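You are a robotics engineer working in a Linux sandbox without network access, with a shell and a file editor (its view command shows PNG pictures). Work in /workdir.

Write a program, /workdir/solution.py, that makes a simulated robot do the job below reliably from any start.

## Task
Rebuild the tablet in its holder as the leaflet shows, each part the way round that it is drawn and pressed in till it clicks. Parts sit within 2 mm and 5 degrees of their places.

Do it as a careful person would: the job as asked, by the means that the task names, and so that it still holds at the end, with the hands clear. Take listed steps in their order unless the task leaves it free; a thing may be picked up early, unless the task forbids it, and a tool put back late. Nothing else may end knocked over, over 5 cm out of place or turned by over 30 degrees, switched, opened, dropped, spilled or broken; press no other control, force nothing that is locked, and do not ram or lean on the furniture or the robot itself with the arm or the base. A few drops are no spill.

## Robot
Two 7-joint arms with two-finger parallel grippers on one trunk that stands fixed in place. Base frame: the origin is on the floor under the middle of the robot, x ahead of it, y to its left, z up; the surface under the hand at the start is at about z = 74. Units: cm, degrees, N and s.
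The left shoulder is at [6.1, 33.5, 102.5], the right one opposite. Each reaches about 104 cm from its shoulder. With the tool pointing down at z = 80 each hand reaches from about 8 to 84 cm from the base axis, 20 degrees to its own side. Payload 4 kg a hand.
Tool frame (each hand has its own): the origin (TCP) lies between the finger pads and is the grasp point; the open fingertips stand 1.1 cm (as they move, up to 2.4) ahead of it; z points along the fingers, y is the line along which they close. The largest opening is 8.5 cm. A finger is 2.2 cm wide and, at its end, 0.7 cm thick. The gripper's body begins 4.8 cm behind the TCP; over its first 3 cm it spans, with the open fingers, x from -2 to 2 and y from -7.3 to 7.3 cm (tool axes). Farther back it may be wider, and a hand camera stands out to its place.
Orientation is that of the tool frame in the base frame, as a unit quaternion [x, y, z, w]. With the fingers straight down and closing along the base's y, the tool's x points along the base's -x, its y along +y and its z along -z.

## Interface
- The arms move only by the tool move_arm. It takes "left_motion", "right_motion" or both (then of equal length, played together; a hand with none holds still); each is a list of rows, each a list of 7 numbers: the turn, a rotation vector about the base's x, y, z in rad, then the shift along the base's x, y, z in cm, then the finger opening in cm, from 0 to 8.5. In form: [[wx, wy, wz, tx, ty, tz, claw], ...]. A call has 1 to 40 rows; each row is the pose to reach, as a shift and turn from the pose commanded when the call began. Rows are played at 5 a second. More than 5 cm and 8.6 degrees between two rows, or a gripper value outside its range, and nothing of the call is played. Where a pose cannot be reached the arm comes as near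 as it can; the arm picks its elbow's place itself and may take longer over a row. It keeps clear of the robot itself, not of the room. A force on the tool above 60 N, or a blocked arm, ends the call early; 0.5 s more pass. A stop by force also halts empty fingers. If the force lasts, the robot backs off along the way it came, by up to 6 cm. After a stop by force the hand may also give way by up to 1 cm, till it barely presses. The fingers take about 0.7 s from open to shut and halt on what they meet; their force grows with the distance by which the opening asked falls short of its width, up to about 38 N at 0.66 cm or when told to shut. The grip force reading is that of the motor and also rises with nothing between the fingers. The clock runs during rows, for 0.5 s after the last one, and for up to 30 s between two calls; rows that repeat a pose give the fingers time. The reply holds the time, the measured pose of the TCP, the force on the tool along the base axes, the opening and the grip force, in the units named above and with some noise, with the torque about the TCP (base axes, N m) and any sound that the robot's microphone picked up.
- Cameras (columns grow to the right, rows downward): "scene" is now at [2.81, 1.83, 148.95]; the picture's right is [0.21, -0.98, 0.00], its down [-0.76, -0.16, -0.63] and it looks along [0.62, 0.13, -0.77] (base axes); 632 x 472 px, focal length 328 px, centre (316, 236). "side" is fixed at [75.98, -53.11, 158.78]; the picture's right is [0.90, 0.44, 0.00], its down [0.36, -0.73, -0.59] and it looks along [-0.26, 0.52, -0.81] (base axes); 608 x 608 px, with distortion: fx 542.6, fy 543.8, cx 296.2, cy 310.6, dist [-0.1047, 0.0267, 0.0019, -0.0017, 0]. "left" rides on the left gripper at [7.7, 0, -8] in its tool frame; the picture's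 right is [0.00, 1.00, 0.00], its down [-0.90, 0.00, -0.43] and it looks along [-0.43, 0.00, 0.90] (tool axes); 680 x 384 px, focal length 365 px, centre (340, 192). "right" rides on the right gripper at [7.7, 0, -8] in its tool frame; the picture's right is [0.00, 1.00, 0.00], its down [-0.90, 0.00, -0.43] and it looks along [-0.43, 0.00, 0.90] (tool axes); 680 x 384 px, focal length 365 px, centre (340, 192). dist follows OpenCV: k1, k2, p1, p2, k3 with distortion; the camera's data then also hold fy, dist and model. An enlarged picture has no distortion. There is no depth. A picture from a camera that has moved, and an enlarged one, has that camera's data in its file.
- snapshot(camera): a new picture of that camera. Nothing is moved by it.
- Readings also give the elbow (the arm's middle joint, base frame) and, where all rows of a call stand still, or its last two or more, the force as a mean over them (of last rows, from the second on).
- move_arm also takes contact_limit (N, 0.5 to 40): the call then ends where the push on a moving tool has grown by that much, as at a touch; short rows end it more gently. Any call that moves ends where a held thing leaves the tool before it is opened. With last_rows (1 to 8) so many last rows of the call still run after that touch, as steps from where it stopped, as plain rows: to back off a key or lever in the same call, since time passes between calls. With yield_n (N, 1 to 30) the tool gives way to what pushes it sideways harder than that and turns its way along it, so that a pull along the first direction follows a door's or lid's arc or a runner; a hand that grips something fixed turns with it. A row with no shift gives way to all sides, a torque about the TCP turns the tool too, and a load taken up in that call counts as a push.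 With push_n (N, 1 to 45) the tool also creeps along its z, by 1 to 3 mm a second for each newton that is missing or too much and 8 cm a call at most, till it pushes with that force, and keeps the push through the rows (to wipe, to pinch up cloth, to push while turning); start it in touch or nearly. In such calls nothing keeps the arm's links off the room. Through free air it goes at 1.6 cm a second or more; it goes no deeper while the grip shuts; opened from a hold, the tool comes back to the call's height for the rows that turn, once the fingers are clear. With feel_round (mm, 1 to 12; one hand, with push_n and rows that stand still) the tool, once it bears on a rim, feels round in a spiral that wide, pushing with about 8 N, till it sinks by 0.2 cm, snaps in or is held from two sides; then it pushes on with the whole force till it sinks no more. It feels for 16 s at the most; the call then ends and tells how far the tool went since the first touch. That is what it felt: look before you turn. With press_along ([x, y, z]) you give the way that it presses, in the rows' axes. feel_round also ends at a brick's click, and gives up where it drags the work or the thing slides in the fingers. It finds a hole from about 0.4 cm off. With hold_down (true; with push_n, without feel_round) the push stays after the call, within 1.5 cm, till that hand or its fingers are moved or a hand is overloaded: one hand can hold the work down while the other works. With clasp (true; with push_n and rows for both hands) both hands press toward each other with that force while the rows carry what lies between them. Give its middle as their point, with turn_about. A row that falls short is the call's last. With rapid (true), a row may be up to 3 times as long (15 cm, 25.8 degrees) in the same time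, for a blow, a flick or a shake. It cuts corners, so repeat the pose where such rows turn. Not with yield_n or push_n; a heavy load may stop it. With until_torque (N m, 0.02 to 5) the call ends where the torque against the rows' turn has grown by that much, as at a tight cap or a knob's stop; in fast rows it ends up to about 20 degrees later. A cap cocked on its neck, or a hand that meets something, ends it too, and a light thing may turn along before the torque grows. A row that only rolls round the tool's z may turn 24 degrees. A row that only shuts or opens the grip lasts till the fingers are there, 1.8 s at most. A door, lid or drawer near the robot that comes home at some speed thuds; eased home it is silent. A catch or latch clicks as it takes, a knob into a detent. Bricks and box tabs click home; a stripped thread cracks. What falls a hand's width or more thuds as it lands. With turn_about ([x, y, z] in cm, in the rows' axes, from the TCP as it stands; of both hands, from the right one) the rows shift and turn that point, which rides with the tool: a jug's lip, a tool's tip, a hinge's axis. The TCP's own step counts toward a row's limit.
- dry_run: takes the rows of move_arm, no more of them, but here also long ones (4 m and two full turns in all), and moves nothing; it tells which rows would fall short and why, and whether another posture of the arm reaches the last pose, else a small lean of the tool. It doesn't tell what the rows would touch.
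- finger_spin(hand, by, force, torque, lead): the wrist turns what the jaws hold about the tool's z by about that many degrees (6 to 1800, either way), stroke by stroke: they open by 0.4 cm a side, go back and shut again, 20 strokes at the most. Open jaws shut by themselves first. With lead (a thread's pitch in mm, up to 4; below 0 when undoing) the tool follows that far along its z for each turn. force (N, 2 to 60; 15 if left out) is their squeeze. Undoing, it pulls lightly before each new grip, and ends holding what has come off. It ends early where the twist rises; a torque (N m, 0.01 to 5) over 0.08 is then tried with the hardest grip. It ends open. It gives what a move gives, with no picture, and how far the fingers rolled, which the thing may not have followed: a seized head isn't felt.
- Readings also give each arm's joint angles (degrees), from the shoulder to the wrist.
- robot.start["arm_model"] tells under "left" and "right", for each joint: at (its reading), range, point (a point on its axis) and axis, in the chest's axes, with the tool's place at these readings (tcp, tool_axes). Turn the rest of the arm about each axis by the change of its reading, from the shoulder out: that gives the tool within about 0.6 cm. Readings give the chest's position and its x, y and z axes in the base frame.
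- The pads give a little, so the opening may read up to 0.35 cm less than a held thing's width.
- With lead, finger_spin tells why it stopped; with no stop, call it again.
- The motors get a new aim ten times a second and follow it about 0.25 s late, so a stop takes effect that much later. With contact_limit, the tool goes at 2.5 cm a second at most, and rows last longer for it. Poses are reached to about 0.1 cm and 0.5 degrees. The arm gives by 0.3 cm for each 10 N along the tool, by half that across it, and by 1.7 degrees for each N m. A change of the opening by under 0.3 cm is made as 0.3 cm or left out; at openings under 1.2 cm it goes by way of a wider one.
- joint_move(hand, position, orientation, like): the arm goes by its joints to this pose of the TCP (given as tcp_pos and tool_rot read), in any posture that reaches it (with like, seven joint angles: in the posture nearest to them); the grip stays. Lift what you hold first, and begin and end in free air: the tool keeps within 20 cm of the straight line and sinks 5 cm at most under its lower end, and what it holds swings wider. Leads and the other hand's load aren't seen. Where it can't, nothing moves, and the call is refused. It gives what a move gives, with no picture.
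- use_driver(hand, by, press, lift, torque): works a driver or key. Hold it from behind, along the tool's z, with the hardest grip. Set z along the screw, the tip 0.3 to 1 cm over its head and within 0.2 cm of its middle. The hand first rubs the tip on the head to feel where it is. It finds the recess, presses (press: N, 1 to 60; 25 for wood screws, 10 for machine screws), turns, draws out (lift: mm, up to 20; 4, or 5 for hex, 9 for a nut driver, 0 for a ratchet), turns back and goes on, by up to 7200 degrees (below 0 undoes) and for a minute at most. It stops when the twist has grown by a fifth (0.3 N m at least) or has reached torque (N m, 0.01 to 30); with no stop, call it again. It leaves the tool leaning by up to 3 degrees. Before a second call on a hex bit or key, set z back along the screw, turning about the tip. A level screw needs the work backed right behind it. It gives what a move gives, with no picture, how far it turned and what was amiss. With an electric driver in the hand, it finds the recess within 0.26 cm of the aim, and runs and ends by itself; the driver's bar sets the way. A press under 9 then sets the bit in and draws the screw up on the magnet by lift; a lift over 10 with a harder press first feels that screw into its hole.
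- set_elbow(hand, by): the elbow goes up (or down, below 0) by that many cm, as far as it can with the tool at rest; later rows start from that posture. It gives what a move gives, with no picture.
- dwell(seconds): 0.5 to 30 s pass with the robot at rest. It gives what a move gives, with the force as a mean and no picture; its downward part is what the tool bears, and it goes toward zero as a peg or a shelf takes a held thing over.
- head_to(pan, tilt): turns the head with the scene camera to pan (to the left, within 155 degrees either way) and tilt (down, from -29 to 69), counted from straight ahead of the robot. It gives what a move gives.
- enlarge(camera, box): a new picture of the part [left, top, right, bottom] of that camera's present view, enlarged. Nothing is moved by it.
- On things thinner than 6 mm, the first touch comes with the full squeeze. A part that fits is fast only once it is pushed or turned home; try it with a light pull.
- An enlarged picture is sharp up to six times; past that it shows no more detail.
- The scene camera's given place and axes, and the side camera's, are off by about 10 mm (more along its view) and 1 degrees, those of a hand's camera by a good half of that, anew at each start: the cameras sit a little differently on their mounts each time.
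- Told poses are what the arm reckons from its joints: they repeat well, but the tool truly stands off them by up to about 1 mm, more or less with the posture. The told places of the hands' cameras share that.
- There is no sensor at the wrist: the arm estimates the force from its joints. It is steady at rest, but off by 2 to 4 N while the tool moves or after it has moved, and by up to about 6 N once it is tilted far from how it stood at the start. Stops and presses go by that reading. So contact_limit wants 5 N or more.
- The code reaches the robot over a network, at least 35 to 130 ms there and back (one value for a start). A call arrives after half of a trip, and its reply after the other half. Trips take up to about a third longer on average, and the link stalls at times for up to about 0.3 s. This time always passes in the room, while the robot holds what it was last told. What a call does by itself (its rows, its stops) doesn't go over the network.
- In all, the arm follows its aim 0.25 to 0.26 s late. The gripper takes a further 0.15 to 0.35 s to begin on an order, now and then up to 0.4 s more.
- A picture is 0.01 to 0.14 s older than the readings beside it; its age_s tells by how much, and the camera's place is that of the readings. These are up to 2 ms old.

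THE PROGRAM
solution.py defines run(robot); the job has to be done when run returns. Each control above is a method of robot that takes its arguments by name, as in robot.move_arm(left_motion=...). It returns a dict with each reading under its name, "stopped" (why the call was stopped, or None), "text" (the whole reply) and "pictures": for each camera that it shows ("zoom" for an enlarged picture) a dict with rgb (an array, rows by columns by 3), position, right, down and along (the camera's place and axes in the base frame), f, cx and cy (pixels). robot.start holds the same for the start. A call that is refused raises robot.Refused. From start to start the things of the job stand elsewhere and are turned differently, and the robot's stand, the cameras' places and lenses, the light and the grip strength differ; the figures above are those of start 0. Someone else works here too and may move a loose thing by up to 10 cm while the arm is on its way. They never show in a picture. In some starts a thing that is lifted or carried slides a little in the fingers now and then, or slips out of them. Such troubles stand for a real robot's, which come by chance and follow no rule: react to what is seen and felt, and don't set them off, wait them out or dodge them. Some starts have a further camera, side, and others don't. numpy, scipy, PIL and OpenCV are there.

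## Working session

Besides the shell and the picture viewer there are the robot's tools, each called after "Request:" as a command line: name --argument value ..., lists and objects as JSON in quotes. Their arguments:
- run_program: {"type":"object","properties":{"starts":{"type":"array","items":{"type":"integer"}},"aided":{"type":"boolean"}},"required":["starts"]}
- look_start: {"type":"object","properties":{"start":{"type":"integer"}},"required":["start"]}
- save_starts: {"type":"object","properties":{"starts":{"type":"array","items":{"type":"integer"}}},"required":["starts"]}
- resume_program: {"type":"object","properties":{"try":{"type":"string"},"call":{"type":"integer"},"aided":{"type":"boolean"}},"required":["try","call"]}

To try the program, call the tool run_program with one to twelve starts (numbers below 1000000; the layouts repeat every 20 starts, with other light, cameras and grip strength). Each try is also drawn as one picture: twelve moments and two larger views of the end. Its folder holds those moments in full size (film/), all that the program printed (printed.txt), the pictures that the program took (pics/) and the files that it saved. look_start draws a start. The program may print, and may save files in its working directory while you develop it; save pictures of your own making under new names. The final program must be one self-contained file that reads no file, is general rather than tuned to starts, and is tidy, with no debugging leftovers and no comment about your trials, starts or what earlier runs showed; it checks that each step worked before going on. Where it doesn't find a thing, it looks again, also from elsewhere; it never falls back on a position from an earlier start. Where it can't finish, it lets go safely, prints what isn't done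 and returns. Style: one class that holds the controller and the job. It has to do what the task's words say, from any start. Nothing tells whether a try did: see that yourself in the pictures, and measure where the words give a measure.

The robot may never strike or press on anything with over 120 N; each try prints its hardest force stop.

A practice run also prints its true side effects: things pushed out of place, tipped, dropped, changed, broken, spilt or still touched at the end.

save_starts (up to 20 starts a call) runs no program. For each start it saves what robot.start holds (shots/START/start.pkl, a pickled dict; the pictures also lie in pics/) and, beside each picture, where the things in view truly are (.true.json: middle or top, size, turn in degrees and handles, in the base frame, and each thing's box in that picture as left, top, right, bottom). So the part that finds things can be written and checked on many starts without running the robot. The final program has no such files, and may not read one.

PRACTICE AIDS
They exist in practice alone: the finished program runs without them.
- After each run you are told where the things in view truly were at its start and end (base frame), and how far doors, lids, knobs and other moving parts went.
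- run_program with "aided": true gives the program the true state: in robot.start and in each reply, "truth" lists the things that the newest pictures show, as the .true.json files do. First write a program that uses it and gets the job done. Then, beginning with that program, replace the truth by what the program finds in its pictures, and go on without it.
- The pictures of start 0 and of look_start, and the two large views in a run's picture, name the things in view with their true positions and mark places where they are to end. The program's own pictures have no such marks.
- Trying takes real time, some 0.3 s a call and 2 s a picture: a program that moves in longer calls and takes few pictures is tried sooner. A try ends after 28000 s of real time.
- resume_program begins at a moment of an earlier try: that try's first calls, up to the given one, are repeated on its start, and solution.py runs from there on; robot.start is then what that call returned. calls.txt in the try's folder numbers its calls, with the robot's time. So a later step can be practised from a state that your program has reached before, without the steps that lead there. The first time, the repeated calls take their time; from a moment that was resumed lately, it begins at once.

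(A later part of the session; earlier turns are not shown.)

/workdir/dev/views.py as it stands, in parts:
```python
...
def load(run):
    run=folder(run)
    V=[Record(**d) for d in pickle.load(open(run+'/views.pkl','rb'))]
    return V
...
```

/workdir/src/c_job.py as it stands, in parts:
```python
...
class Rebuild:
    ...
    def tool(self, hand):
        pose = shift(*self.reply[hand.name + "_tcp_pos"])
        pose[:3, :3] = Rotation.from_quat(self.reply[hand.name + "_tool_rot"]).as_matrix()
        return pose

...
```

```bash
cd /workdir && awk '$1>=926' runs/022_start0/log.txt | cut -c1-200 | head -40; tail -30 runs/022_start0/calls.txt | cut -c1-250; cat runs/022_start0/printed.txt | tail -30
```

```text
 926.4       ['carry_cover'] r err [ 0.01  0.01 -0.03] F [1.6 1.5 3.6] w 0.65 15.1 q [  99   82   50   96 -102  -28  104]
 926.4   done carry_cover [('right', array([  -0.  ,    0.32,    6.59,    0.  , -127.28, -127.28]))]
 930.0       ['view_from_above'] l err [ 0.03 -0.01 -0.03] F [-0.9  0.3 -1.3] w 8.47 0.1 q [ 16  41 -10  55   7  84 -25]
 930.0    truth [([59.9, 11.9, 78.7], -90.0, 15)]
 930.0    coverfit [ 60.    11.87  78.9  -11.44  11.66 -89.96] 0.98
 930.0    coverfit [ 60.79  11.87  78.67 -11.79  11.72 -89.72] 0.53
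 932.3       ['lay_cover'] r err [-0.03 -0.06 -0.03] F [1.3 1.2 4. ] w 0.65 15.1 q [ 100   85   51   95 -101  -29  100]
 938.0       ['lay_cover'] r err [ 0.02  0.05 -0.02] F [ 2.4 -0.6  2.4] w 3.05 0.2 q [  78   57   27   95 -114  -22  142]
 939.8       ['lay_cover'] r err [-0.01  0.02  0.02] F [ 0.1 -0.6  2.1] w 3.05 0.1 q [  80   56   27   96 -113  -23  141]
 941.2       ['lay_cover'] r err [ 0.03 -0.05  0.02] F [ 1.8 -0.6  2.1] w 3.05 0.0 q [  79   45   22   97 -119  -32  152]
 941.2   done lay_cover []
 945.8   !! play the right arm stopped: out of reach
 945.8   !! square_cover the right arm stopped: out of reach
 945.8   !! fit_part the right arm stopped: out of reach
 947.3       ['release'] l err [0.01 0.01 0.  ] F [-0.4  0.6 -1.7] w 8.47 0.1 q [ 16  41 -10  56   7  84 -25]
 948.5       ['release'] l err [ 0.02 -0.    0.06] F [-0.8  0.  -2.1] w 8.47 0.1 q [ 16  41 -10  54   7  85 -25]
 949.8       ['release'] l err [-0.03 -0.    0.05] F [-1.   0.7 -2.1] w 8.47 0.1 q [ 17  41 -10  48   7  92 -24]
 951.4       ['release'] r err [-0.01  0.04 -0.02] F [1.1 0.1 0.8] w 3.43 0.2 q [ -29   74 -130  117 -108 -118  175]
 952.8       ['release'] r err [-0.12  0.12 -0.08] F [ 0.7 -1.   1. ] w 3.43 0.0 q [ -29   74 -130  116 -108 -118  176]
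 953.7   !! play the right arm stopped: out of reach
 953.7 real 699.2950823307037 cpu 72.54090691 views 165
597 889.0 s enlarge
598 892.7 s move_arm
599 894.4 s joint_move
600 898.0 s move_arm
601 898.2 s snapshot
602 899.7 s enlarge
603 901.7 s move_arm
604 901.8 s enlarge
605 903.4 s move_arm
606 903.5 s enlarge
607 907.8 s move_arm
608 909.7 s move_arm
609 911.5 s move_arm
610 915.7 s move_arm
611 925.0 s move_arm
612 926.4 s move_arm
613 930.0 s move_arm
614 930.2 s snapshot
615 930.3 s enlarge
616 932.3 s move_arm
617 938.0 s move_arm
618 939.8 s move_arm
619 941.2 s move_arm
620 945.8 s move_arm
621 947.3 s move_arm
622 948.5 s move_arm
623 949.8 s move_arm
624 951.4 s move_arm
625 952.8 s move_arm
626 953.7 s move_arm
  File "solution.py", line 1073, in run
    try: main(_Counted(robot))
         ~~~~^^^^^^^^^^^^^^^^^
  File "solution.py", line 1070, in main
    def main(robot): Rebuild(robot).run()
                     ~~~~~~~~~~~~~~~~~~^^
  File "solution.py", line 972, in run
    self.do_step(step)
    ~~~~~~~~~~~~^^^^^^
  File "solution.py", line 1054, in _ds2
    return _ds(s, step)
  File "solution.py", line 966, in do_step
    self.recover()
    ~~~~~~~~~~~~^^
  File "solution.py", line 949, in recover
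    self.release(hand)
    ~~~~~~~~~~~~^^^^^^
  File "solution.py", line 768, in release
    self.move(hand, shift(z=HOVER - 0.8) @ hand.aim)
    ~~~~~~~~~^^^^^^^^^^^^^^^^^^^^^^^^^^^^^^^^^^^^^^^
  File "solution.py", line 478, in move
    self.play(hand, rows + rows[-1:] * rest, **options)
    ~~~~~~~~~^^^^^^^^^^^^^^^^^^^^^^^^^^^^^^^^^^^^^^^^^^
  File "solution.py", line 992, in f
    try: r = orig(self, *a, **k)
             ~~~~^^^^^^^^^^^^^^^
  File "solution.py", line 462, in play
    raise Setback(f"the {hand.name} arm stopped: {self.reply['stopped'] or 'out of reach'}")
<run_path>.Setback: the right arm stopped: out of reach
```

```bash
cd /workdir && python3 dev/views.py 22:0 3 0.7 120 127 128 132 135 136; python3 - <<'EOF'
exec(open('/workdir/dev/views.py').read().split("if __name__")[0])
V=load('22:0')
for i in (121,122,127,128,129,135,136,137,142,158):
    print(i,[(t['centre'],t['yaw'],t['tilt']) for t in V[i].truth if t['name']=='loudspeaker'])
for i in (35,49,56,63,70,88,108,115,122,129,137,158):
    print(i,[(t['centre']) for t in V[i].truth if t['name'] in('main board','large camera','small camera')])
EOF
awk '$1>=667 && $1<=690' runs/022_start0/log.txt | cut -c1-110 | head -20
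```

```text
121 [([53.8, -5.7, 75.8], -88.0, 0), ([56.2, 20.4, 76.6], -90.0, 1)]
122 [([53.8, -5.7, 75.8], -88.0, 0), ([56.2, 20.4, 76.5], -90.0, 1)]
127 [([56.2, 4.0, 78.0], -90.0, 0), ([56.2, 20.4, 76.5], -90.0, 1)]
128 [([56.2, 4.1, 76.4], -90.0, 2), ([56.2, 20.4, 76.5], -90.0, 1)]
129 [([56.2, 4.1, 76.4], -89.0, 5), ([56.2, 20.4, 76.5], -90.0, 1)]
135 [([56.2, 4.0, 77.9], -89.0, 3), ([56.2, 20.4, 76.5], -90.0, 1)]
136 [([56.2, 4.1, 76.4], -89.0, 5), ([56.2, 20.4, 76.5], -90.0, 1)]
137 [([56.3, 4.1, 76.4], -89.0, 5), ([56.2, 20.3, 76.5], -90.0, 1)]
142 [([56.3, 4.1, 76.4], -89.0, 5), ([56.2, 20.3, 76.5], -90.0, 1)]
158 [([56.2, 3.4, 76.4], -90.0, 7), ([56.2, 20.1, 76.3], -90.0, 0)]
35 [[64.2, 12.8, 76.2], [65.0, -5.4, 75.8], [59.6, -16.7, 75.8]]
49 [[64.2, 12.9, 76.2], [65.0, -5.4, 75.8], [59.6, -16.7, 75.8]]
56 [[64.2, 12.9, 76.2], [64.4, 20.1, 76.3], [59.6, -16.7, 75.8]]
63 [[64.2, 12.9, 76.2], [64.4, 20.1, 76.3], [64.5, 6.1, 76.2]]
70 [[64.2, 12.9, 76.2], [64.4, 20.1, 76.3], [64.5, 6.1, 76.2]]
88 [[64.2, 13.0, 76.3], [64.4, 20.2, 76.5], [64.5, 6.2, 76.3]]
108 [[64.2, 13.0, 76.3], [64.4, 20.2, 76.5], [64.5, 6.2, 76.3]]
115 [[64.2, 13.1, 76.3], [64.4, 20.3, 76.5], [64.5, 6.3, 76.3]]
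122 [[64.2, 13.2, 76.3], [64.4, 20.4, 76.5], [64.5, 6.4, 76.3]]
129 [[64.2, 13.2, 76.3], [64.4, 20.4, 76.5], [64.5, 6.4, 76.3]]
137 [[64.2, 13.2, 76.3], [64.4, 20.4, 76.5], [64.5, 6.4, 76.3]]
158 [[64.2, 12.9, 76.2], [64.4, 20.1, 76.3], [64.5, 6.1, 76.2]]
 667.5       ['release'] r err [-0.03 -0.04  0.09] F [ 1.7  0.5 -1.1] w 2.64 0.1 q [ 38  53   3  62  -3  64 -3
 667.5   CHECK [ 0.01  0.01  0.   -0.   -0.   -0.01] match 0.96
 668.9       ['press'] r err [-0.02 -0.06  0.04] F [ 1.3  1.  -0.5] w 0.43 0.0 q [ 38  53   3  61  -3  66 -35]
 670.5       ['press'] r err [ 0.01 -0.07  0.01] F [-0.1  1.1 -1.2] w 0.43 0.1 q [ 38  56   3  63  -3  61 -34]
 671.9       ['press'] r err [0.06 0.05 0.46] F [0.5 1.2 3.7] w 0.43 0.1 q [ 38  56   3  63  -3  60 -35]
 673.2       ['press'] r err [0.11 0.11 0.85] F [-1.3  0.4  9.5] w 0.43 0.3 q [ 38  56   3  64  -3  60 -35]
 674.5       ['press'] r err [0.18 0.15 1.24] F [-1.7  0.5 14.8] w 0.43 0.1 q [ 38  56   3  64  -3  60 -35]
 675.7       ['press'] r err [0.23 0.2  1.63] F [-2.3 -0.4 20.4] w 0.43 0.5 q [ 38  56   3  64  -3  59 -35]
 677.0       ['press'] r err [0.31 0.2  2.02] F [-4.8 -2.3 26.9] w 0.31 2.1 q [ 38  56   3  64  -3  60 -35]
 679.0       ['press'] r err [0.43 0.29 2.44] F [-3.4 -2.1 31.3] w 0.31 0.9 q [ 38  56   3  65  -3  59 -34]
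 681.1       ['press'] r err [0.53 0.37 2.83] F [-3.8 -1.9 36.4] w 0.31 1.4 q [ 38  56   3  65  -3  58 -34]
 683.1       ['press'] r err [0.63 0.44 3.23] F [-4.2 -2.8 41.7] w 0.31 1.7 q [ 38  56   3  65  -3  58 -34]
 685.2       ['press'] r err [0.75 0.54 3.63] F [-3.5 -2.3 46.5] w 0.31 1.4 q [ 38  56   3  66  -3  58 -34]
 687.9       ['press'] r err [-0.   -0.06  0.  ] F [ 0.6  1.3 -1.5] w 0.43 0.1 q [ 38  56   3  63  -3  61 -34]
 689.1       ['press'] r err [ 0.04 -0.05  0.03] F [ 0.3  0.5 -0.7] w 0.43 0.0 q [ 38  54   3  61  -3  66 -35]
 689.1   PRESS clicks 11 of 12
```

View /workdir/dev/a.png

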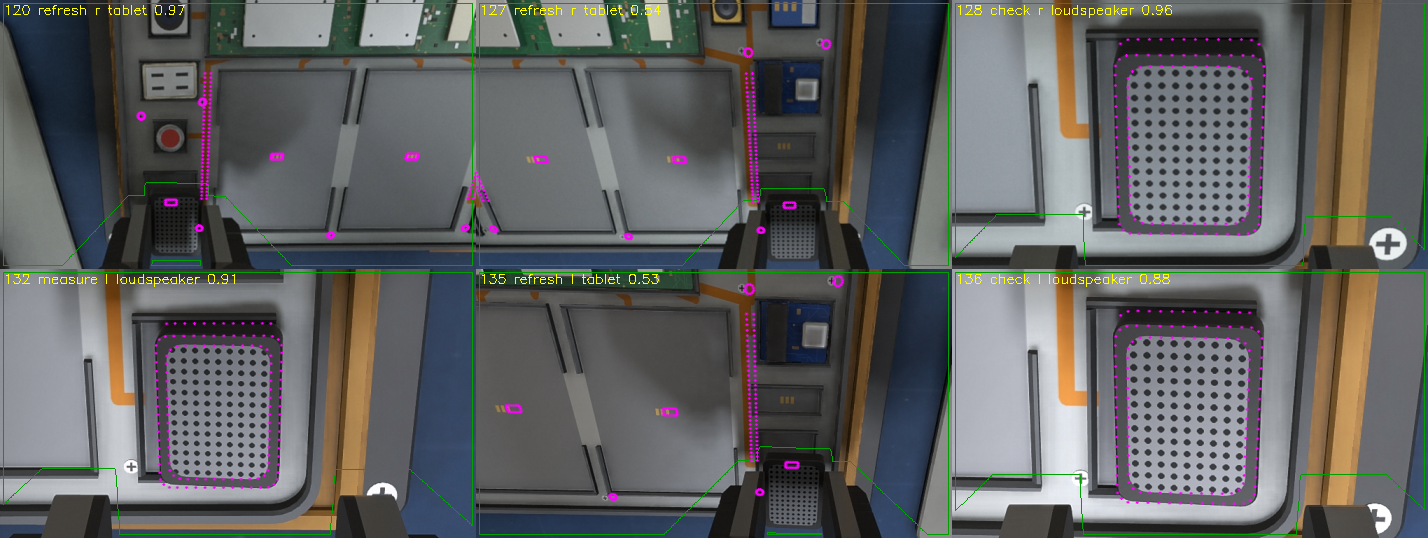

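```bash
cd /workdir && python3 - <<'EOF'
exec(open('/workdir/dev/views.py').read().split("if __name__")[0])
V=load('22:0')
last=None
for i in range(55,160):
    x=[(t['centre']) for t in V[i].truth if t['name'] in('main board','large camera','small camera')]+[t['tilt'] for t in V[i].truth if t['name']=='main board']
    if x!=last: print(V[i].tag,V[i].t,x)
    last=x
EOF
awk '$1>=438 && $1<=455' runs/022_start0/log.txt | cut -c1-90 | head -20;  awk '$1>=586 && $1<=609' runs/022_start0/log.txt | cut -c1-90 | head -30; python3 dev/views.py 22:0 2 1 1 3 85 87
```

```text
55 check l large camera 266.1 [[64.2, 12.9, 76.2], [64.5, 20.0, 76.4], [59.6, -16.7, 75.8], 0]
56 check l large camera 276.4 [[64.2, 12.9, 76.2], [64.4, 20.1, 76.3], [59.6, -16.7, 75.8], 0]
60 look_at_held r small camera 297.3 [[64.2, 12.9, 76.2], [64.4, 20.1, 76.3], [64.5, 6.0, 78.0], 0]
62 check r small camera 305.1 [[64.2, 12.9, 76.2], [64.4, 20.1, 76.3], [64.6, 6.0, 76.3], 0]
63 check r small camera 313.9 [[64.2, 12.9, 76.2], [64.4, 20.1, 76.3], [64.5, 6.1, 76.2], 0]
87 check l card reader 447.2 [[64.2, 13.0, 76.3], [64.4, 20.2, 76.5], [64.5, 6.2, 76.3], 1]
114 check r headphone socket 594.9 [[64.2, 13.1, 76.3], [64.4, 20.3, 76.5], [64.5, 6.3, 76.3], 1]
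121 check r loudspeaker 633.8 [[64.2, 13.2, 76.3], [64.4, 20.4, 76.5], [64.5, 6.4, 76.3], 1]
150 check l battery 847.0 [[64.2, 13.1, 76.3], [64.4, 20.3, 76.5], [64.5, 6.3, 76.3], 1]
151 check l battery 855.3 [[64.2, 13.0, 76.3], [64.4, 20.2, 76.5], [64.5, 6.2, 76.3], 1]
157 check l battery 878.4 [[64.2, 12.9, 76.2], [64.4, 20.1, 76.3], [64.5, 6.1, 76.2], 0]
 438.7       ['set_down'] l err [0.01 0.04 0.02] F [0.1 0.8 0.1] w 1.39 18.3 q [ -5  55 -3
 438.7   slid [ 0.    0.   -0.   -0.   -0.   -0.07] match 0.89 w 1.39
 438.7   refresh [-0.07  0.14  0.01 -0.    0.   -0.07] match 1.00
 440.6       ['set_down'] l err [ 0.01 -0.02 -0.02] F [0.  0.4 0. ] w 1.39 18.4 q [ -5  56
 442.3       ['set_down'] l err [ 0.   -0.02  0.12] F [-0.3  0.8  2.3] w 1.39 18.1 q [ -4 
 444.4       ['release'] l err [-0.02 -0.01  0.01] F [-0.8  1.1 -0.3] w 1.68 9.9 q [ -4  5
 445.6       ['release'] l err [-0.07  0.   -0.02] F [ 0.3  1.4 -1.5] w 1.68 10.1 q [ -5  
 447.2       ['release'] l err [ 0.01 -0.05  0.01] F [-0.9  2.1 -1.8] w 1.75 0.0 q [ -5  5
 447.2   CHECK [-0.19  0.01  0.   -0.    0.    1.39] match 0.92
 448.5       ['press'] l err [0.01 0.05 0.04] F [-1.2  0.2 -2.5] w 0.53 0.0 q [ -5  52 -36
 450.1       ['press'] l err [ 0.01  0.01 -0.  ] F [ 0.3  1.6 -1.6] w 0.53 0.1 q [ -4  56 
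 451.6    text: ['heard: snap']
 451.6       ['press'] l err [ 0.07 -0.01  0.53] F [-1.5  1.7  7.1] w 0.43 1.1 q [ -4  56 
 452.8       ['press'] l err [-0.02  0.01 -0.03] F [-0.5  0.3 -1.8] w 0.53 0.0 q [ -4  56 
 454.1       ['press'] l err [ 0.04 -0.04  0.03] F [-0.8  0.5 -0.8] w 0.53 0.0 q [ -5  53 
 454.1   PRESS clicks 7 of 7
 454.1   CHECK [-0.14 -0.04  0.    0.    0.    1.44] match 0.91
 454.1 STEP 7 antenna call 294
 454.1 PLAN antenna ('right', 'cost 4.4', 'w', np.float64(0.9), 'post', array([ -0.  ,  -0
 586.5       ['set_down'] r err [-0.06  0.08 -0.02] F [ 0.2 -0.4 -0.2] w 1.2 16.6 q [ 27  
 586.5   slid [ 0.    0.   -0.   -0.    0.    0.09] match 1.00 w 1.2
 586.5   refresh [-0.15 -0.08  0.01 -0.   -0.   -0.01] match 0.94
 588.3       ['set_down'] r err [-0.05  0.02 -0.04] F [ 1.2  1.5 -0.2] w 1.2 17.1 q [ 27  
 589.9       ['set_down'] r err [0.03 0.04 0.03] F [1.4 1.  0. ] w 1.2 17.7 q [ 27  69 -20
 591.6       ['release'] r err [ 0.    0.03 -0.04] F [ 1.8  0.8 -0.5] w 1.63 0.0 q [ 27  6
 593.1       ['release'] r err [ 0.02  0.02 -0.05] F [ 2.3  1.  -1.5] w 1.63 0.1 q [ 27  6
 594.9       ['release'] r err [ 0.01 -0.07 -0.13] F [ 1.8  1.1 -1.1] w 1.63 0.1 q [ 27  6
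 594.9   CHECK [-0.09  0.05 -0.    0.    0.   -0.22] match 0.99
 596.7       ['press'] r err [-0.01  0.03 -0.11] F [ 1.6  1.  -1.5] w 0.43 0.1 q [ 27  66 
 599.2       ['press'] r err [-0.02 -0.02  0.  ] F [ 0.5  0.6 -1.1] w 0.43 0.1 q [ 27  68 
 600.7       ['press'] r err [0.09 0.04 0.41] F [0.7 0.4 3.7] w 0.29 1.0 q [ 27  68 -19  3
 601.9       ['press'] r err [0.16 0.09 0.78] F [-0.6  0.   8.3] w 0.29 1.1 q [ 27  68 -19
 603.1       ['press'] r err [0.23 0.14 1.17] F [-0.5 -0.1 11.6] w 0.29 1.1 q [ 27  68 -19
 604.4       ['press'] r err [0.27 0.21 1.55] F [-2.4 -1.5 16.7] w 0.29 1.0 q [ 27  68 -19
 605.6    text: ['heard: snap']
 605.6       ['press'] r err [0.34 0.23 1.82] F [-2.6 -1.2 19.5] w 0.29 1.4 q [ 26  68 -19
 607.7       ['press'] r err [ 0.01  0.03 -0.01] F [ 0.4 -0.2 -1.3] w 0.43 0.1 q [ 27  68 
 608.9       ['press'] r err [-0.12  0.08 -0.01] F [ 0.6  0.6 -0.6] w 0.43 0.0 q [ 27  66 
 608.9   PRESS clicks 10 of 10
 608.9   CHECK [-0.17  0.05  0.    0.    0.   -0.19] match 0.97
 608.9 STEP 10 loudspeaker call 393
 608.9 PLAN loudspeaker ('right', 'cost 6.8', 'w', np.float64(2.2), 'post', array([   0.02
```

View /workdir/dev/a.png

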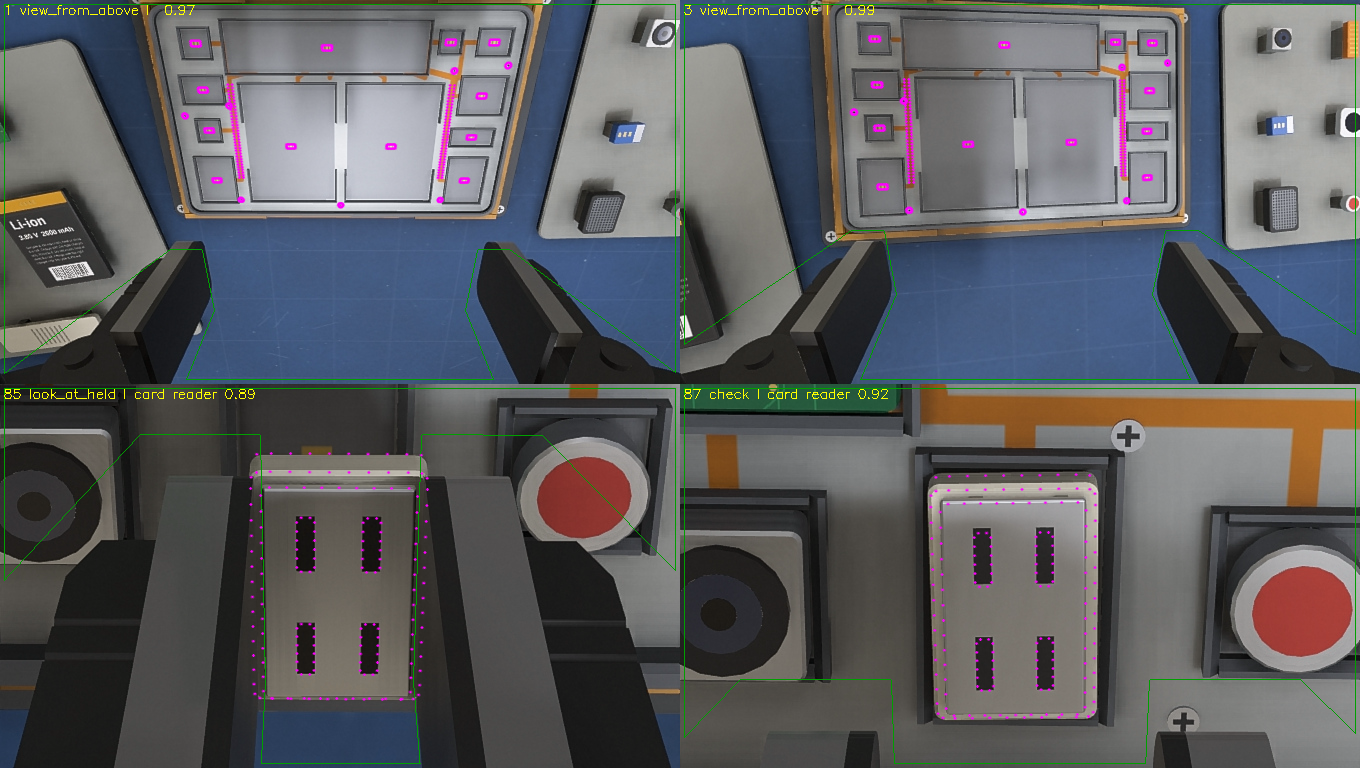

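```bash
cd /workdir
for s in 9 13; do echo == $s; grep -v "^ *[0-9.]*  *\['" runs/022_start$s/log.txt | grep -v " res \|solve" | cut -c1-200 | head -70; done
```

```text
== 9
  10.9 tablet [ 69.94  11.87  76.    -0.    -0.   -90.  ]
  39.0 eye left [-0.17 -0.12 -0.12 -0.36  0.04 -0.1 ] tablet [ 70.05  12.01  76.04   0.     0.   -89.87]
  75.2 eye right [ 0.16  0.81 -0.38  0.21 -0.26  0.1 ] tablet [ 70.    11.99  76.    -0.    -0.   -90.75]
  77.7 survey [ 68.64 -14.99  76.  ] {'wide shield': [[75.64, -18.46, 75.52, -3.45]], 'small shield': [[69.64, -23.64, 75.53, -97.15]], 'large camera': [[76.44, -7.27, 75.55, -96.92]], 'small camera':
 106.6 survey [72.35 38.96 76.  ] {'main board': [[72.69, 40.1, 75.51, -94.09]], 'battery': [[64.48, 45.5, 75.58, -92.97], [63.76, 35.93, 75.54, -92.66]], 'white plate': [[55.77, 41.34, 75.62, -93.32]
 106.6 STEP 0 main board call 56
 106.6 PLAN main board ('left', 'cost 1.3', 'w', np.float64(2.6), 'post', array([ 0.  , -0.  ,  0.  , 89.25]))
 120.4   measured [ 72.72  40.11  75.56   0.     0.   -94.09] z-floor -0.45 match 0.95
 125.7   !! pick the grip missed it
 125.7   !! fit_part the grip missed it
 133.7 survey [72.69 40.1  75.51] {'main board': [[72.75, 40.13, 75.51, -93.96]]}
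 133.7 PLAN main board ('left', 'cost 1.3', 'w', np.float64(2.6), 'post', array([ 0.  , -0.  ,  0.  , 89.25]))
 142.3   measured [ 72.79  40.12  75.56   0.     0.   -93.99] z-floor -0.45 match 0.95
 149.6   held [ 0.08 -0.02 -0.09 -0.03 -0.03  0.21] match 0.97 w 2.56
 152.7   slid [-0.   -0.    0.    0.    0.    0.03] match 0.97 w 2.56
 152.7   refresh [0.04 0.07 0.01 0.   0.   0.15] match 0.85
 160.0   CHECK [-0.01 -0.05 -0.   -0.    0.    0.35] match 0.98
 174.3    text: ['heard: snap']
 176.2   !! play the left arm stopped: stopped in row 8 (left hand): the held thing left the tool; the commanded pose is now the measured one
 176.2   !! press the left arm stopped: stopped in row 8 (left hand): the held thing left the tool; the commanded pose is now the measured one
 176.2   !! fit_part the left arm stopped: stopped in row 8 (left hand): the held thing left the tool; the commanded pose is now the measured one
 181.7 survey [74.27 12.7  76.06] {'main board': [[74.17, 12.81, 75.83, -89.81]]}
 181.7 PLAN main board ('left', 'cost 0.8', 'w', np.float64(2.6), 'post', array([ 0.  , -0.  ,  0.  , 89.25]))
 190.6   measured [ 74.25  12.81  76.02   0.     0.   -89.73] z-floor 0.01 match 0.95
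 195.0   !! pick the grip missed it
 195.0   !! fit_part the grip missed it
 202.7 survey [74.17 12.81 75.83] {'main board': [[74.2, 12.81, 75.79, -89.87]]}
 202.7 PLAN main board ('left', 'cost 0.8', 'w', np.float64(2.6), 'post', array([ 0.  , -0.  ,  0.  , 89.25]))
 211.4   measured [ 74.27  12.84  75.94   0.     0.   -89.87] z-floor -0.07 match 0.95
 215.9   !! pick the grip missed it
 215.9   !! fit_part the grip missed it
 218.2   !! play the left arm stopped: out of reach
 218.2 real 185.9068033695221 cpu 52.255426355 views 50
== 13
  11.6 tablet [ 69.71   6.9   76.    -0.    -0.   -90.  ]
  40.1 eye left [ 0.36 -0.17  0.2   0.07 -0.49 -0.48] tablet [ 70.     7.01  75.98   0.     0.   -89.99]
  76.1 eye right [ 0.24 -0.15 -0.37 -0.78  0.09  0.27] tablet [ 69.99   7.03  76.    -0.    -0.   -90.19]
  78.4 survey [ 68.9  -19.97  76.  ] {'wide shield': [[67.8, -27.69, 75.52, -20.34]], 'small shield': [[60.56, -30.91, 75.54, -114.0]], 'large camera': [[71.82, -17.23, 75.55, -113.61]], 'small camera
 106.8 survey [72.07 34.02 76.  ] {'main board': [[78.58, 41.47, 75.42, -62.38]], 'battery': [[68.8, 41.7, 75.67, -61.18], [73.19, 33.24, 75.5, -60.84]], 'white plate': [[63.57, 33.62, 75.55, -61.51]]
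 106.8 STEP 0 main board call 56
 106.8 PLAN main board ('left', 'cost 9.7', 'w', np.float64(2.6), 'post', array([-8.  ,  0.03,  0.  , 89.81]))
 119.9   measured [ 78.56  41.46  75.55   0.     0.   -62.4 ] z-floor -0.45 match 0.99
 125.6   held [ 0.05 -0.02 -0.04 -0.12 -0.1   0.32] match 0.94 w 2.58
 129.2   slid [-0.    0.   -0.   -0.   -0.   -0.05] match 0.95 w 2.58
 129.2   refresh [-0.   -0.06 -0.05  0.    0.    0.06] match 0.96
 137.4   CHECK [-0.    0.06  0.   -0.    0.    0.5 ] match 0.98
 152.7    text: ['heard: snap']
 156.3   PRESS clicks 1 of 1
 156.3   CHECK [-0.01  0.04 -0.    0.    0.    0.24] match 1.00
 156.3 STEP 1 wide shield call 88
 156.3 PLAN wide shield ('right', 'cost 73.6', 'w', np.float64(3.4), 'post', array([   5.87,  -16.02,    0.  , -180.73]))
 165.7   RELAY [  0.   -16.    -1.95   0.     0.    -0.  ]
 165.7 PLAN wide shield ('right', 'cost 2.1', 'w', np.float64(3.4), 'post', array([   0.  ,    0.  ,    0.  , -180.19]))
 165.7 PLAN wide shield ('left', 'cost 4.2', 'w', np.float64(3.4), 'post', array([  0.  ,  -2.  ,   0.  , 180.11]))
 171.3   measured [ 67.84 -27.67  75.51   0.     0.   -20.39] z-floor -0.49 match 1.00
 176.9   held [ 0.01 -0.02 -0.02  0.02 -0.2   1.89] match 0.98 w 3.38
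 180.7   slid [ 0.    0.01  0.   -0.    0.   -0.09] match 0.96 w 3.38
 199.5   measured [ 54.06   7.07  74.03  -0.    -0.   -91.62] z-floor -1.97 match 0.95
 205.7   held [ 0.02  0.04 -0.06  0.11  0.01  0.27] match 1.00 w 3.38
 208.3   slid [ 0.    0.    0.   -0.   -0.   -0.13] match 1.00 w 3.38
 208.3   refresh [-0.02 -0.01 -0.01  0.    0.   -0.  ] match 0.97
 215.9   CHECK [ 0.02 -0.05  0.   -0.    0.    0.15] match 1.00
 223.4    text: ['heard: snap']
 226.3   PRESS clicks 2 of 2
 226.3   CHECK [ 0.   -0.   -0.    0.    0.    0.17] match 0.97
 226.3 STEP 2 small shield call 139
 226.3 PLAN small shield ('right', 'cost 71.1', 'w', np.float64(2.0), 'post', array([ 16.04,  -5.81,   0.  , -89.04]))
 235.7   RELAY [  0.   -16.    -1.95   0.     0.    -0.  ]
 235.7 PLAN small shield ('right', 'cost 0.3', 'w', np.float64(2.0), 'post', array([ -0.  ,   0.  ,   0.  , -90.19]))
 235.7 PLAN small shield ('left', 'cost 14.1', 'w', np.float64(2.0), 'post', array([-12.  ,  -0.02,  -0.  ,  90.11]))
 241.0   measured [  60.61  -30.9    75.53    0.      0.   -114.04] z-floor -0.48 match 0.99
 245.0   !! pick the grip missed it
 245.0   !! fit_part the grip missed it
 251.1 survey [ 60.56 -30.91  75.54] {'small shield': [[60.68, -30.88, 75.51, -114.12]]}
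 251.1 PLAN small shield ('right', 'cost 69.1', 'w', np.float64(2.0), 'post', array([ 16.04,  -5.81,   0.  , -89.04]))
 255.5   RELAY [  0.   -16.    -1.95   0.     0.    -0.  ]
 255.5 PLAN small shield ('right', 'cost 0.3', 'w', np.float64(2.0), 'post', array([ -0.  ,   0.  ,   0.  , -90.19]))
 255.5 PLAN small shield ('left', 'cost 14.1', 'w', np.float64(2.0), 'post', array([-12.  ,  -0.02,  -0.  ,  90.11]))
 260.8   measured [  60.71  -30.91   75.53    0.      0.   -114.24] z-floor -0.48 match 0.99
 266.2   held [-0.03  0.01  0.02  0.12 -0.07 -0.54] match 0.99 w 2.01
 269.9   slid [-0.   -0.    0.    0.   -0.    0.17] match 1.00 w 2.01
 290.1   measured [ 53.95   7.04  74.04   0.     0.   -89.94] z-floor -1.97 match 0.97
 297.8   held [ 0.01 -0.02 -0.03  0.08  0.04  0.18] match 0.97 w 2.01
 300.4   slid [-0.    0.    0.   -0.    0.   -0.25] match 1.00 w 2.01
 300.4   refresh [-0.02 -0.02 -0.   -0.    0.    0.01] match 0.99
 307.2   CHECK [ 0.02  0.01  0.   -0.    0.   -0.83] match 0.99
 313.6    text: ['heard: snap']
 316.0   PRESS clicks 3 of 3
 316.0   CHECK [ 0.02  0.   -0.    0.   -0.   -0.39] match 0.94
 316.0 STEP 3 large camera call 204
 316.0 PLAN large camera None
 324.8   RELAY [  0.   -16.    -1.95   0.     0.    -0.  ]
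 324.8 PLAN large camera ('right', 'cost 0.1', 'w', np.float64(1.4), 'post', array([   0.  ,    0.  ,    0.  , -180.19]))
 324.8 PLAN large camera ('left', 'cost 2.3', 'w', np.float64(1.4), 'post', array([  0.  ,   0.  ,   0.  , 179.81]))
 329.9   measured [  71.84  -17.23   75.56    0.      0.   -113.78] z-floor -0.45 match 0.97
 335.4   held [ 0.01 -0.   -0.   -0.03 -0.17 -0.11] match 0.82 w 1.41
 338.8   slid [ 0.   -0.01  0.   -0.   -0.   -0.33] match 0.90 w 1.41
 357.6   measured [ 54.07   7.08  74.08  -0.     0.   -89.68] z-floor -1.92 match 0.95
 365.2   held [ 0.02 -0.01  0.    0.18 -0.08  0.19] match 0.84 w 1.41
 368.1   slid [-0.   -0.    0.   -0.    0.    0.06] match 0.89 w 1.41
 368.1   refresh [-0.04 -0.01 -0.   -0.    0.    0.02] match 1.00
 374.9   CHECK [ 0.04  0.    0.    0.    0.   -0.15] match 0.92
 381.1    text: ['heard: snap']
 383.8   PRESS clicks 4 of 4
```

```bash
cd /workdir && awk '$1>=120 && $1<=126 || $1>=152 && $1<=177|| $1>=215' runs/022_start9/log.txt | cut -c1-130 | grep -v "survey\|PLAN"; echo; awk '$1>=241 && $1<=246' runs/022_start13/log.txt | cut -c1-130; tail -22 runs/022_start13/log.txt | cut -c1-170; python3 - <<'EOF'
exec(open('/workdir/dev/views.py').read().split("if __name__")[0])
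for r in ('22:9','22:13'):
    V=load(r)
    print([ (v.tag,v.t) for v in V if 'pick' in v.tag][:5])
EOF
```

```text
 120.4       ['measure'] l err [ 0.01 -0.08 -0.02] F [-0.3  0.  -1.3] w 3.41 0.0 q [-16  65 -31  45  28  76  88]
 120.4   measured [ 72.72  40.11  75.56   0.     0.   -94.09] z-floor -0.45 match 0.95
 122.3       ['pick'] l err [0.07 0.04 0.1 ] F [ 0.4 -0.8 -1.8] w 3.41 0.1 q [-16  67 -30  46  29  73  88]
 123.9       ['pick'] l err [-0.01  0.05  0.03] F [-0.5  0.4 -0.5] w 3.41 0.0 q [-16  68 -30  47  29  71  87]
 125.7       ['pick'] l err [0.05 0.03 0.21] F [-0.5 -1.   1.3] w 2.31 1.2 q [-16  68 -30  46  29  71  88]
 125.7   !! pick the grip missed it
 125.7   !! fit_part the grip missed it
 152.7       ['set_down'] l err [-0.03 -0.01 -0.03] F [-0.3 -0.1 -1.9] w 2.56 17.8 q [ 11  74 -28  26  27  83  68]
 152.7   slid [-0.   -0.    0.    0.    0.    0.03] match 0.97 w 2.56
 152.7   refresh [0.04 0.07 0.01 0.   0.   0.15] match 0.85
 154.4       ['set_down'] l err [-0.01 -0.03  0.02] F [ 0.6 -1.3  0.4] w 2.56 17.9 q [ 12  75 -28  26  27  82  68]
 155.9       ['set_down'] l err [-0.01  0.    0.23] F [-1.   0.5  1.8] w 2.56 17.5 q [ 11  75 -28  26  27  82  68]
 157.7       ['release'] l err [-0.03 -0.02  0.2 ] F [-0.8 -0.7  2.5] w 3.0 0.1 q [ 11  75 -28  26  27  81  67]
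 158.9       ['release'] l err [ 0.01 -0.03 -0.01] F [ 0.5  1.  -2.3] w 2.96 0.1 q [ 11  74 -28  26  27  82  68]
 160.0       ['release'] l err [ 0.   -0.05  0.05] F [-0.5 -0.3  0.2] w 2.96 0.1 q [ 12  73 -28  22  26  87  68]
 160.0   CHECK [-0.01 -0.05 -0.   -0.    0.    0.35] match 0.98
 163.5       ['press'] l err [ 0.04 -0.03  0.03] F [ 0.3 -1.5 -1.6] w 0.56 0.1 q [ 13  71 -19  24  19  85 -20]
 165.1       ['press'] l err [0.03 0.03 0.01] F [-0.7 -1.7 -1.2] w 0.56 0.1 q [ 12  73 -19  28  19  79 -21]
 166.5       ['press'] l err [0.12 0.02 0.37] F [-1.  -0.7  3.1] w 0.48 0.0 q [ 12  73 -19  28  19  78 -21]
 167.7       ['press'] l err [ 0.2  -0.02  0.75] F [-1.5 -0.3  7.2] w 0.44 0.0 q [ 12  73 -19  29  19  78 -21]
 168.8       ['press'] l err [ 0.25 -0.01  1.1 ] F [-2.4  0.  11.4] w 0.44 0.1 q [ 12  73 -19  29  19  77 -21]
 170.0       ['press'] l err [ 0.3  -0.03  1.44] F [-1.4  0.  15.4] w 0.4 0.1 q [ 12  72 -19  30  19  77 -21]
 171.2       ['press'] l err [ 0.37 -0.03  1.79] F [-1.4 -0.6 18.7] w 0.36 0.1 q [ 12  72 -19  31  19  76 -22]
 172.3       ['press'] l err [ 0.44 -0.06  2.18] F [-2.3  0.5 23.8] w 0.36 0.1 q [ 12  72 -19  32  19  75 -22]
 174.3    text: ['heard: snap']
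 174.3       ['press'] l err [ 0.51 -0.18  2.52] F [-5.8  1.4 27.4] w 0.0 7.7 q [ 12  71 -18  34  19  73 -22]
 176.2   !! play the left arm stopped: stopped in row 8 (left hand): the held thing left the tool; the commanded pose is now the m
 176.2   !! press the left arm stopped: stopped in row 8 (left hand): the held thing left the tool; the commanded pose is now the 
 176.2   !! fit_part the left arm stopped: stopped in row 8 (left hand): the held thing left the tool; the commanded pose is now t
 215.9       ['pick'] l err [0.26 0.02 0.52] F [ 2.2 -0.8  3.4] w 2.31 2.0 q [ 11  75 -27  26  26  81  67]
 215.9   !! pick the grip missed it
 215.9   !! fit_part the grip missed it
 218.2   !! play the left arm stopped: out of reach
 218.2 real 185.9068033695221 cpu 52.255426355 views 50

 241.0       ['measure'] r err [-0.02  0.03 -0.02] F [0.7 0.  0.8] w 2.81 0.0 q [ -5  46 -13  82  12  54  55]
 241.0   measured [  60.61  -30.9    75.53    0.      0.   -114.04] z-floor -0.48 match 0.99
 241.9       ['pick'] r err [ 0.09  0.02 -0.01] F [ 0.6 -0.2  0.3] w 2.81 0.1 q [ -5  48 -13  83  12  50  55]
 243.4       ['pick'] r err [-0.01  0.02  0.02] F [ 0.  -0.1  0.4] w 2.81 0.0 q [ -5  49 -12  84  12  48  54]
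 245.0       ['pick'] r err [-0.02  0.04  0.23] F [-2.1  0.6  3.4] w 1.67 0.4 q [ -5  49 -12  84  12  48  54]
 245.0   !! pick the grip missed it
 245.0   !! fit_part the grip missed it
 408.6       ['release'] r err [0.04 0.03 0.02] F [-0.5  0.2  0.3] w 1.41 0.1 q [ 26  72 -10  30  16  68 -33]
 409.9       ['release'] r err [ 0.02  0.01 -0.01] F [-1.   0.9  0.2] w 1.41 0.1 q [ 26  72 -10  29  16  69 -32]
 411.0       ['release'] r err [0.03 0.01 0.06] F [ 0.8  0.6 -0.4] w 1.41 0.1 q [ 27  70 -10  26  15  74 -32]
 411.0   CHECK [-0.05  0.02 -0.   -0.    0.    0.41] match 0.94
 412.3       ['press'] r err [-0.03 -0.06 -0.07] F [-0.3  0.8 -0.6] w 0.61 0.2 q [ 27  68  -9  30  16  70 -34]
 413.8       ['press'] r err [ 0.03  0.07 -0.01] F [-0.4  0.2  0.8] w 0.61 0.1 q [ 27  71  -8  33  16  65 -34]
 415.8       ['press'] r err [-0.    0.09  0.34] F [-2.2  0.   4.3] w 0.0 8.1 q [ 27  70  -8  34  16  64 -35]
 416.9       ['press'] r err [0.06 0.12 0.7 ] F [-2.8 -0.4  7.9] w 0.0 8.3 q [ 27  70  -8  35  16  63 -35]
 418.1       ['press'] r err [0.16 0.16 1.09] F [-2.7  0.  11.7] w 0.0 8.6 q [ 26  70 -10  35  18  64 -35]
 419.2       ['press'] r err [0.24 0.19 1.49] F [-3.5 -0.3 15.7] w 0.0 8.5 q [ 26  70 -10  35  18  63 -36]
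 420.4       ['press'] r err [0.34 0.23 1.87] F [-3.7 -0.4 19.5] w 0.0 8.1 q [ 26  70 -10  36  18  62 -36]
 421.5       ['press'] r err [0.43 0.26 2.27] F [-4.2 -0.6 23.4] w 0.0 7.8 q [ 26  70 -10  36  18  62 -36]
 422.7       ['press'] r err [0.54 0.29 2.67] F [-4.7 -1.2 27.3] w 0.0 8.7 q [ 26  70 -10  37  18  61 -36]
 424.6       ['press'] r err [0.66 0.32 3.07] F [-3.2 -1.2 30.7] w 0.0 8.5 q [ 26  69 -10  38  18  60 -36]
 426.6       ['press'] r err [0.74 0.35 3.46] F [-3.6 -1.5 35.3] w 0.0 8.1 q [ 26  69 -10  38  18  60 -36]
 429.0   !! play the right arm stopped: stopped in row 7 (right hand): the arm was blocked; the commanded pose is now the measured one
 429.0   !! press the right arm stopped: stopped in row 7 (right hand): the arm was blocked; the commanded pose is now the measured one
 429.0   !! fit_part the right arm stopped: stopped in row 7 (right hand): the arm was blocked; the commanded pose is now the measured one
 435.2    text: ['stops so far: 1']
 435.2       ['release'] r err [ 0.    0.01 -0.01] F [-2.3  0.   4.5] w 0.0 8.3 q [ 26  68  -9  39  18  60 -36]
 436.3   !! play the right arm stopped: stopped in row 3 (right hand): the held thing left the tool; the commanded pose is now the measured one
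 436.3 real 320.39223074913025 cpu 49.619866469 views 84
[('31 pick l main board', 125.7), ('36 pick l main board', 148.2), ('44 pick l main board', 195.0), ('49 pick l main board', 215.9)]
[('31 pick l main board', 124.2), ('39 pick r wide shield', 175.7), ('43 pick l wide shield', 203.9), ('51 pick r small shield', 245.0), ('57 pick r small shield', 265.0)]
```

```bash
cd /workdir && python3 dev/views.py 22:9 3 0.7 30 31 36 && cp dev/a.png dev/b.png && python3 dev/views.py 22:13 3 0.7 50 51 57 && python3 -c "
import cv2,numpy as np
cv2.imwrite('dev/a.png',np.vstack([cv2.imread('dev/b.png'),cv2.imread('dev/a.png')]))"; python3 - <<'EOF'
exec(open('/workdir/dev/views.py').read().split("if __name__")[0])
for r,ii,n in (('22:9',(30,31,32,36,37),'main board'),('22:13',(50,51,52,56,57),'small shield')):
    V=load(r)
    for i in ii: print(V[i].tag,[(t['centre'],t['yaw'],t['tilt']) for t in V[i].truth if t['name']==n], V[i].tool[:3,3])
EOF
```

```text
30 measure l main board [([72.7, 40.2, 75.7], -94.0, 0)] [72.7  40.02 82.23]
31 pick l main board [([72.9, 40.2, 75.7], -94.0, 3)] [72.77 40.14 78.02]
32 view_from_above l  [([72.8, 40.2, 75.7], -94.0, 0)] [ 72.01  39.82 102.47]
36 pick l main board [([72.8, 40.1, 75.7], -94.0, 2)] [72.84 40.16 77.89]
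37 look_at_held l main board [([74.1, 12.8, 77.9], -91.0, 2)] [74.2  12.8  80.01]
50 measure r small shield [([60.6, -30.9, 75.7], -114.0, 0)] [ 60.54 -30.88  82.53]
51 pick r small shield [([60.7, -30.9, 75.8], -114.0, 7)] [ 60.59 -30.86  78.27]
52 view_from_above r  [([60.7, -30.9, 75.7], -114.0, 0)] [ 60.56 -30.72  98.35]
56 measure r small shield [([60.7, -30.9, 75.7], -114.0, 0)] [ 60.69 -30.86  82.47]
57 pick r small shield [([60.7, -30.9, 75.7], -114.0, 0)] [ 60.68 -30.91  78.02]
```

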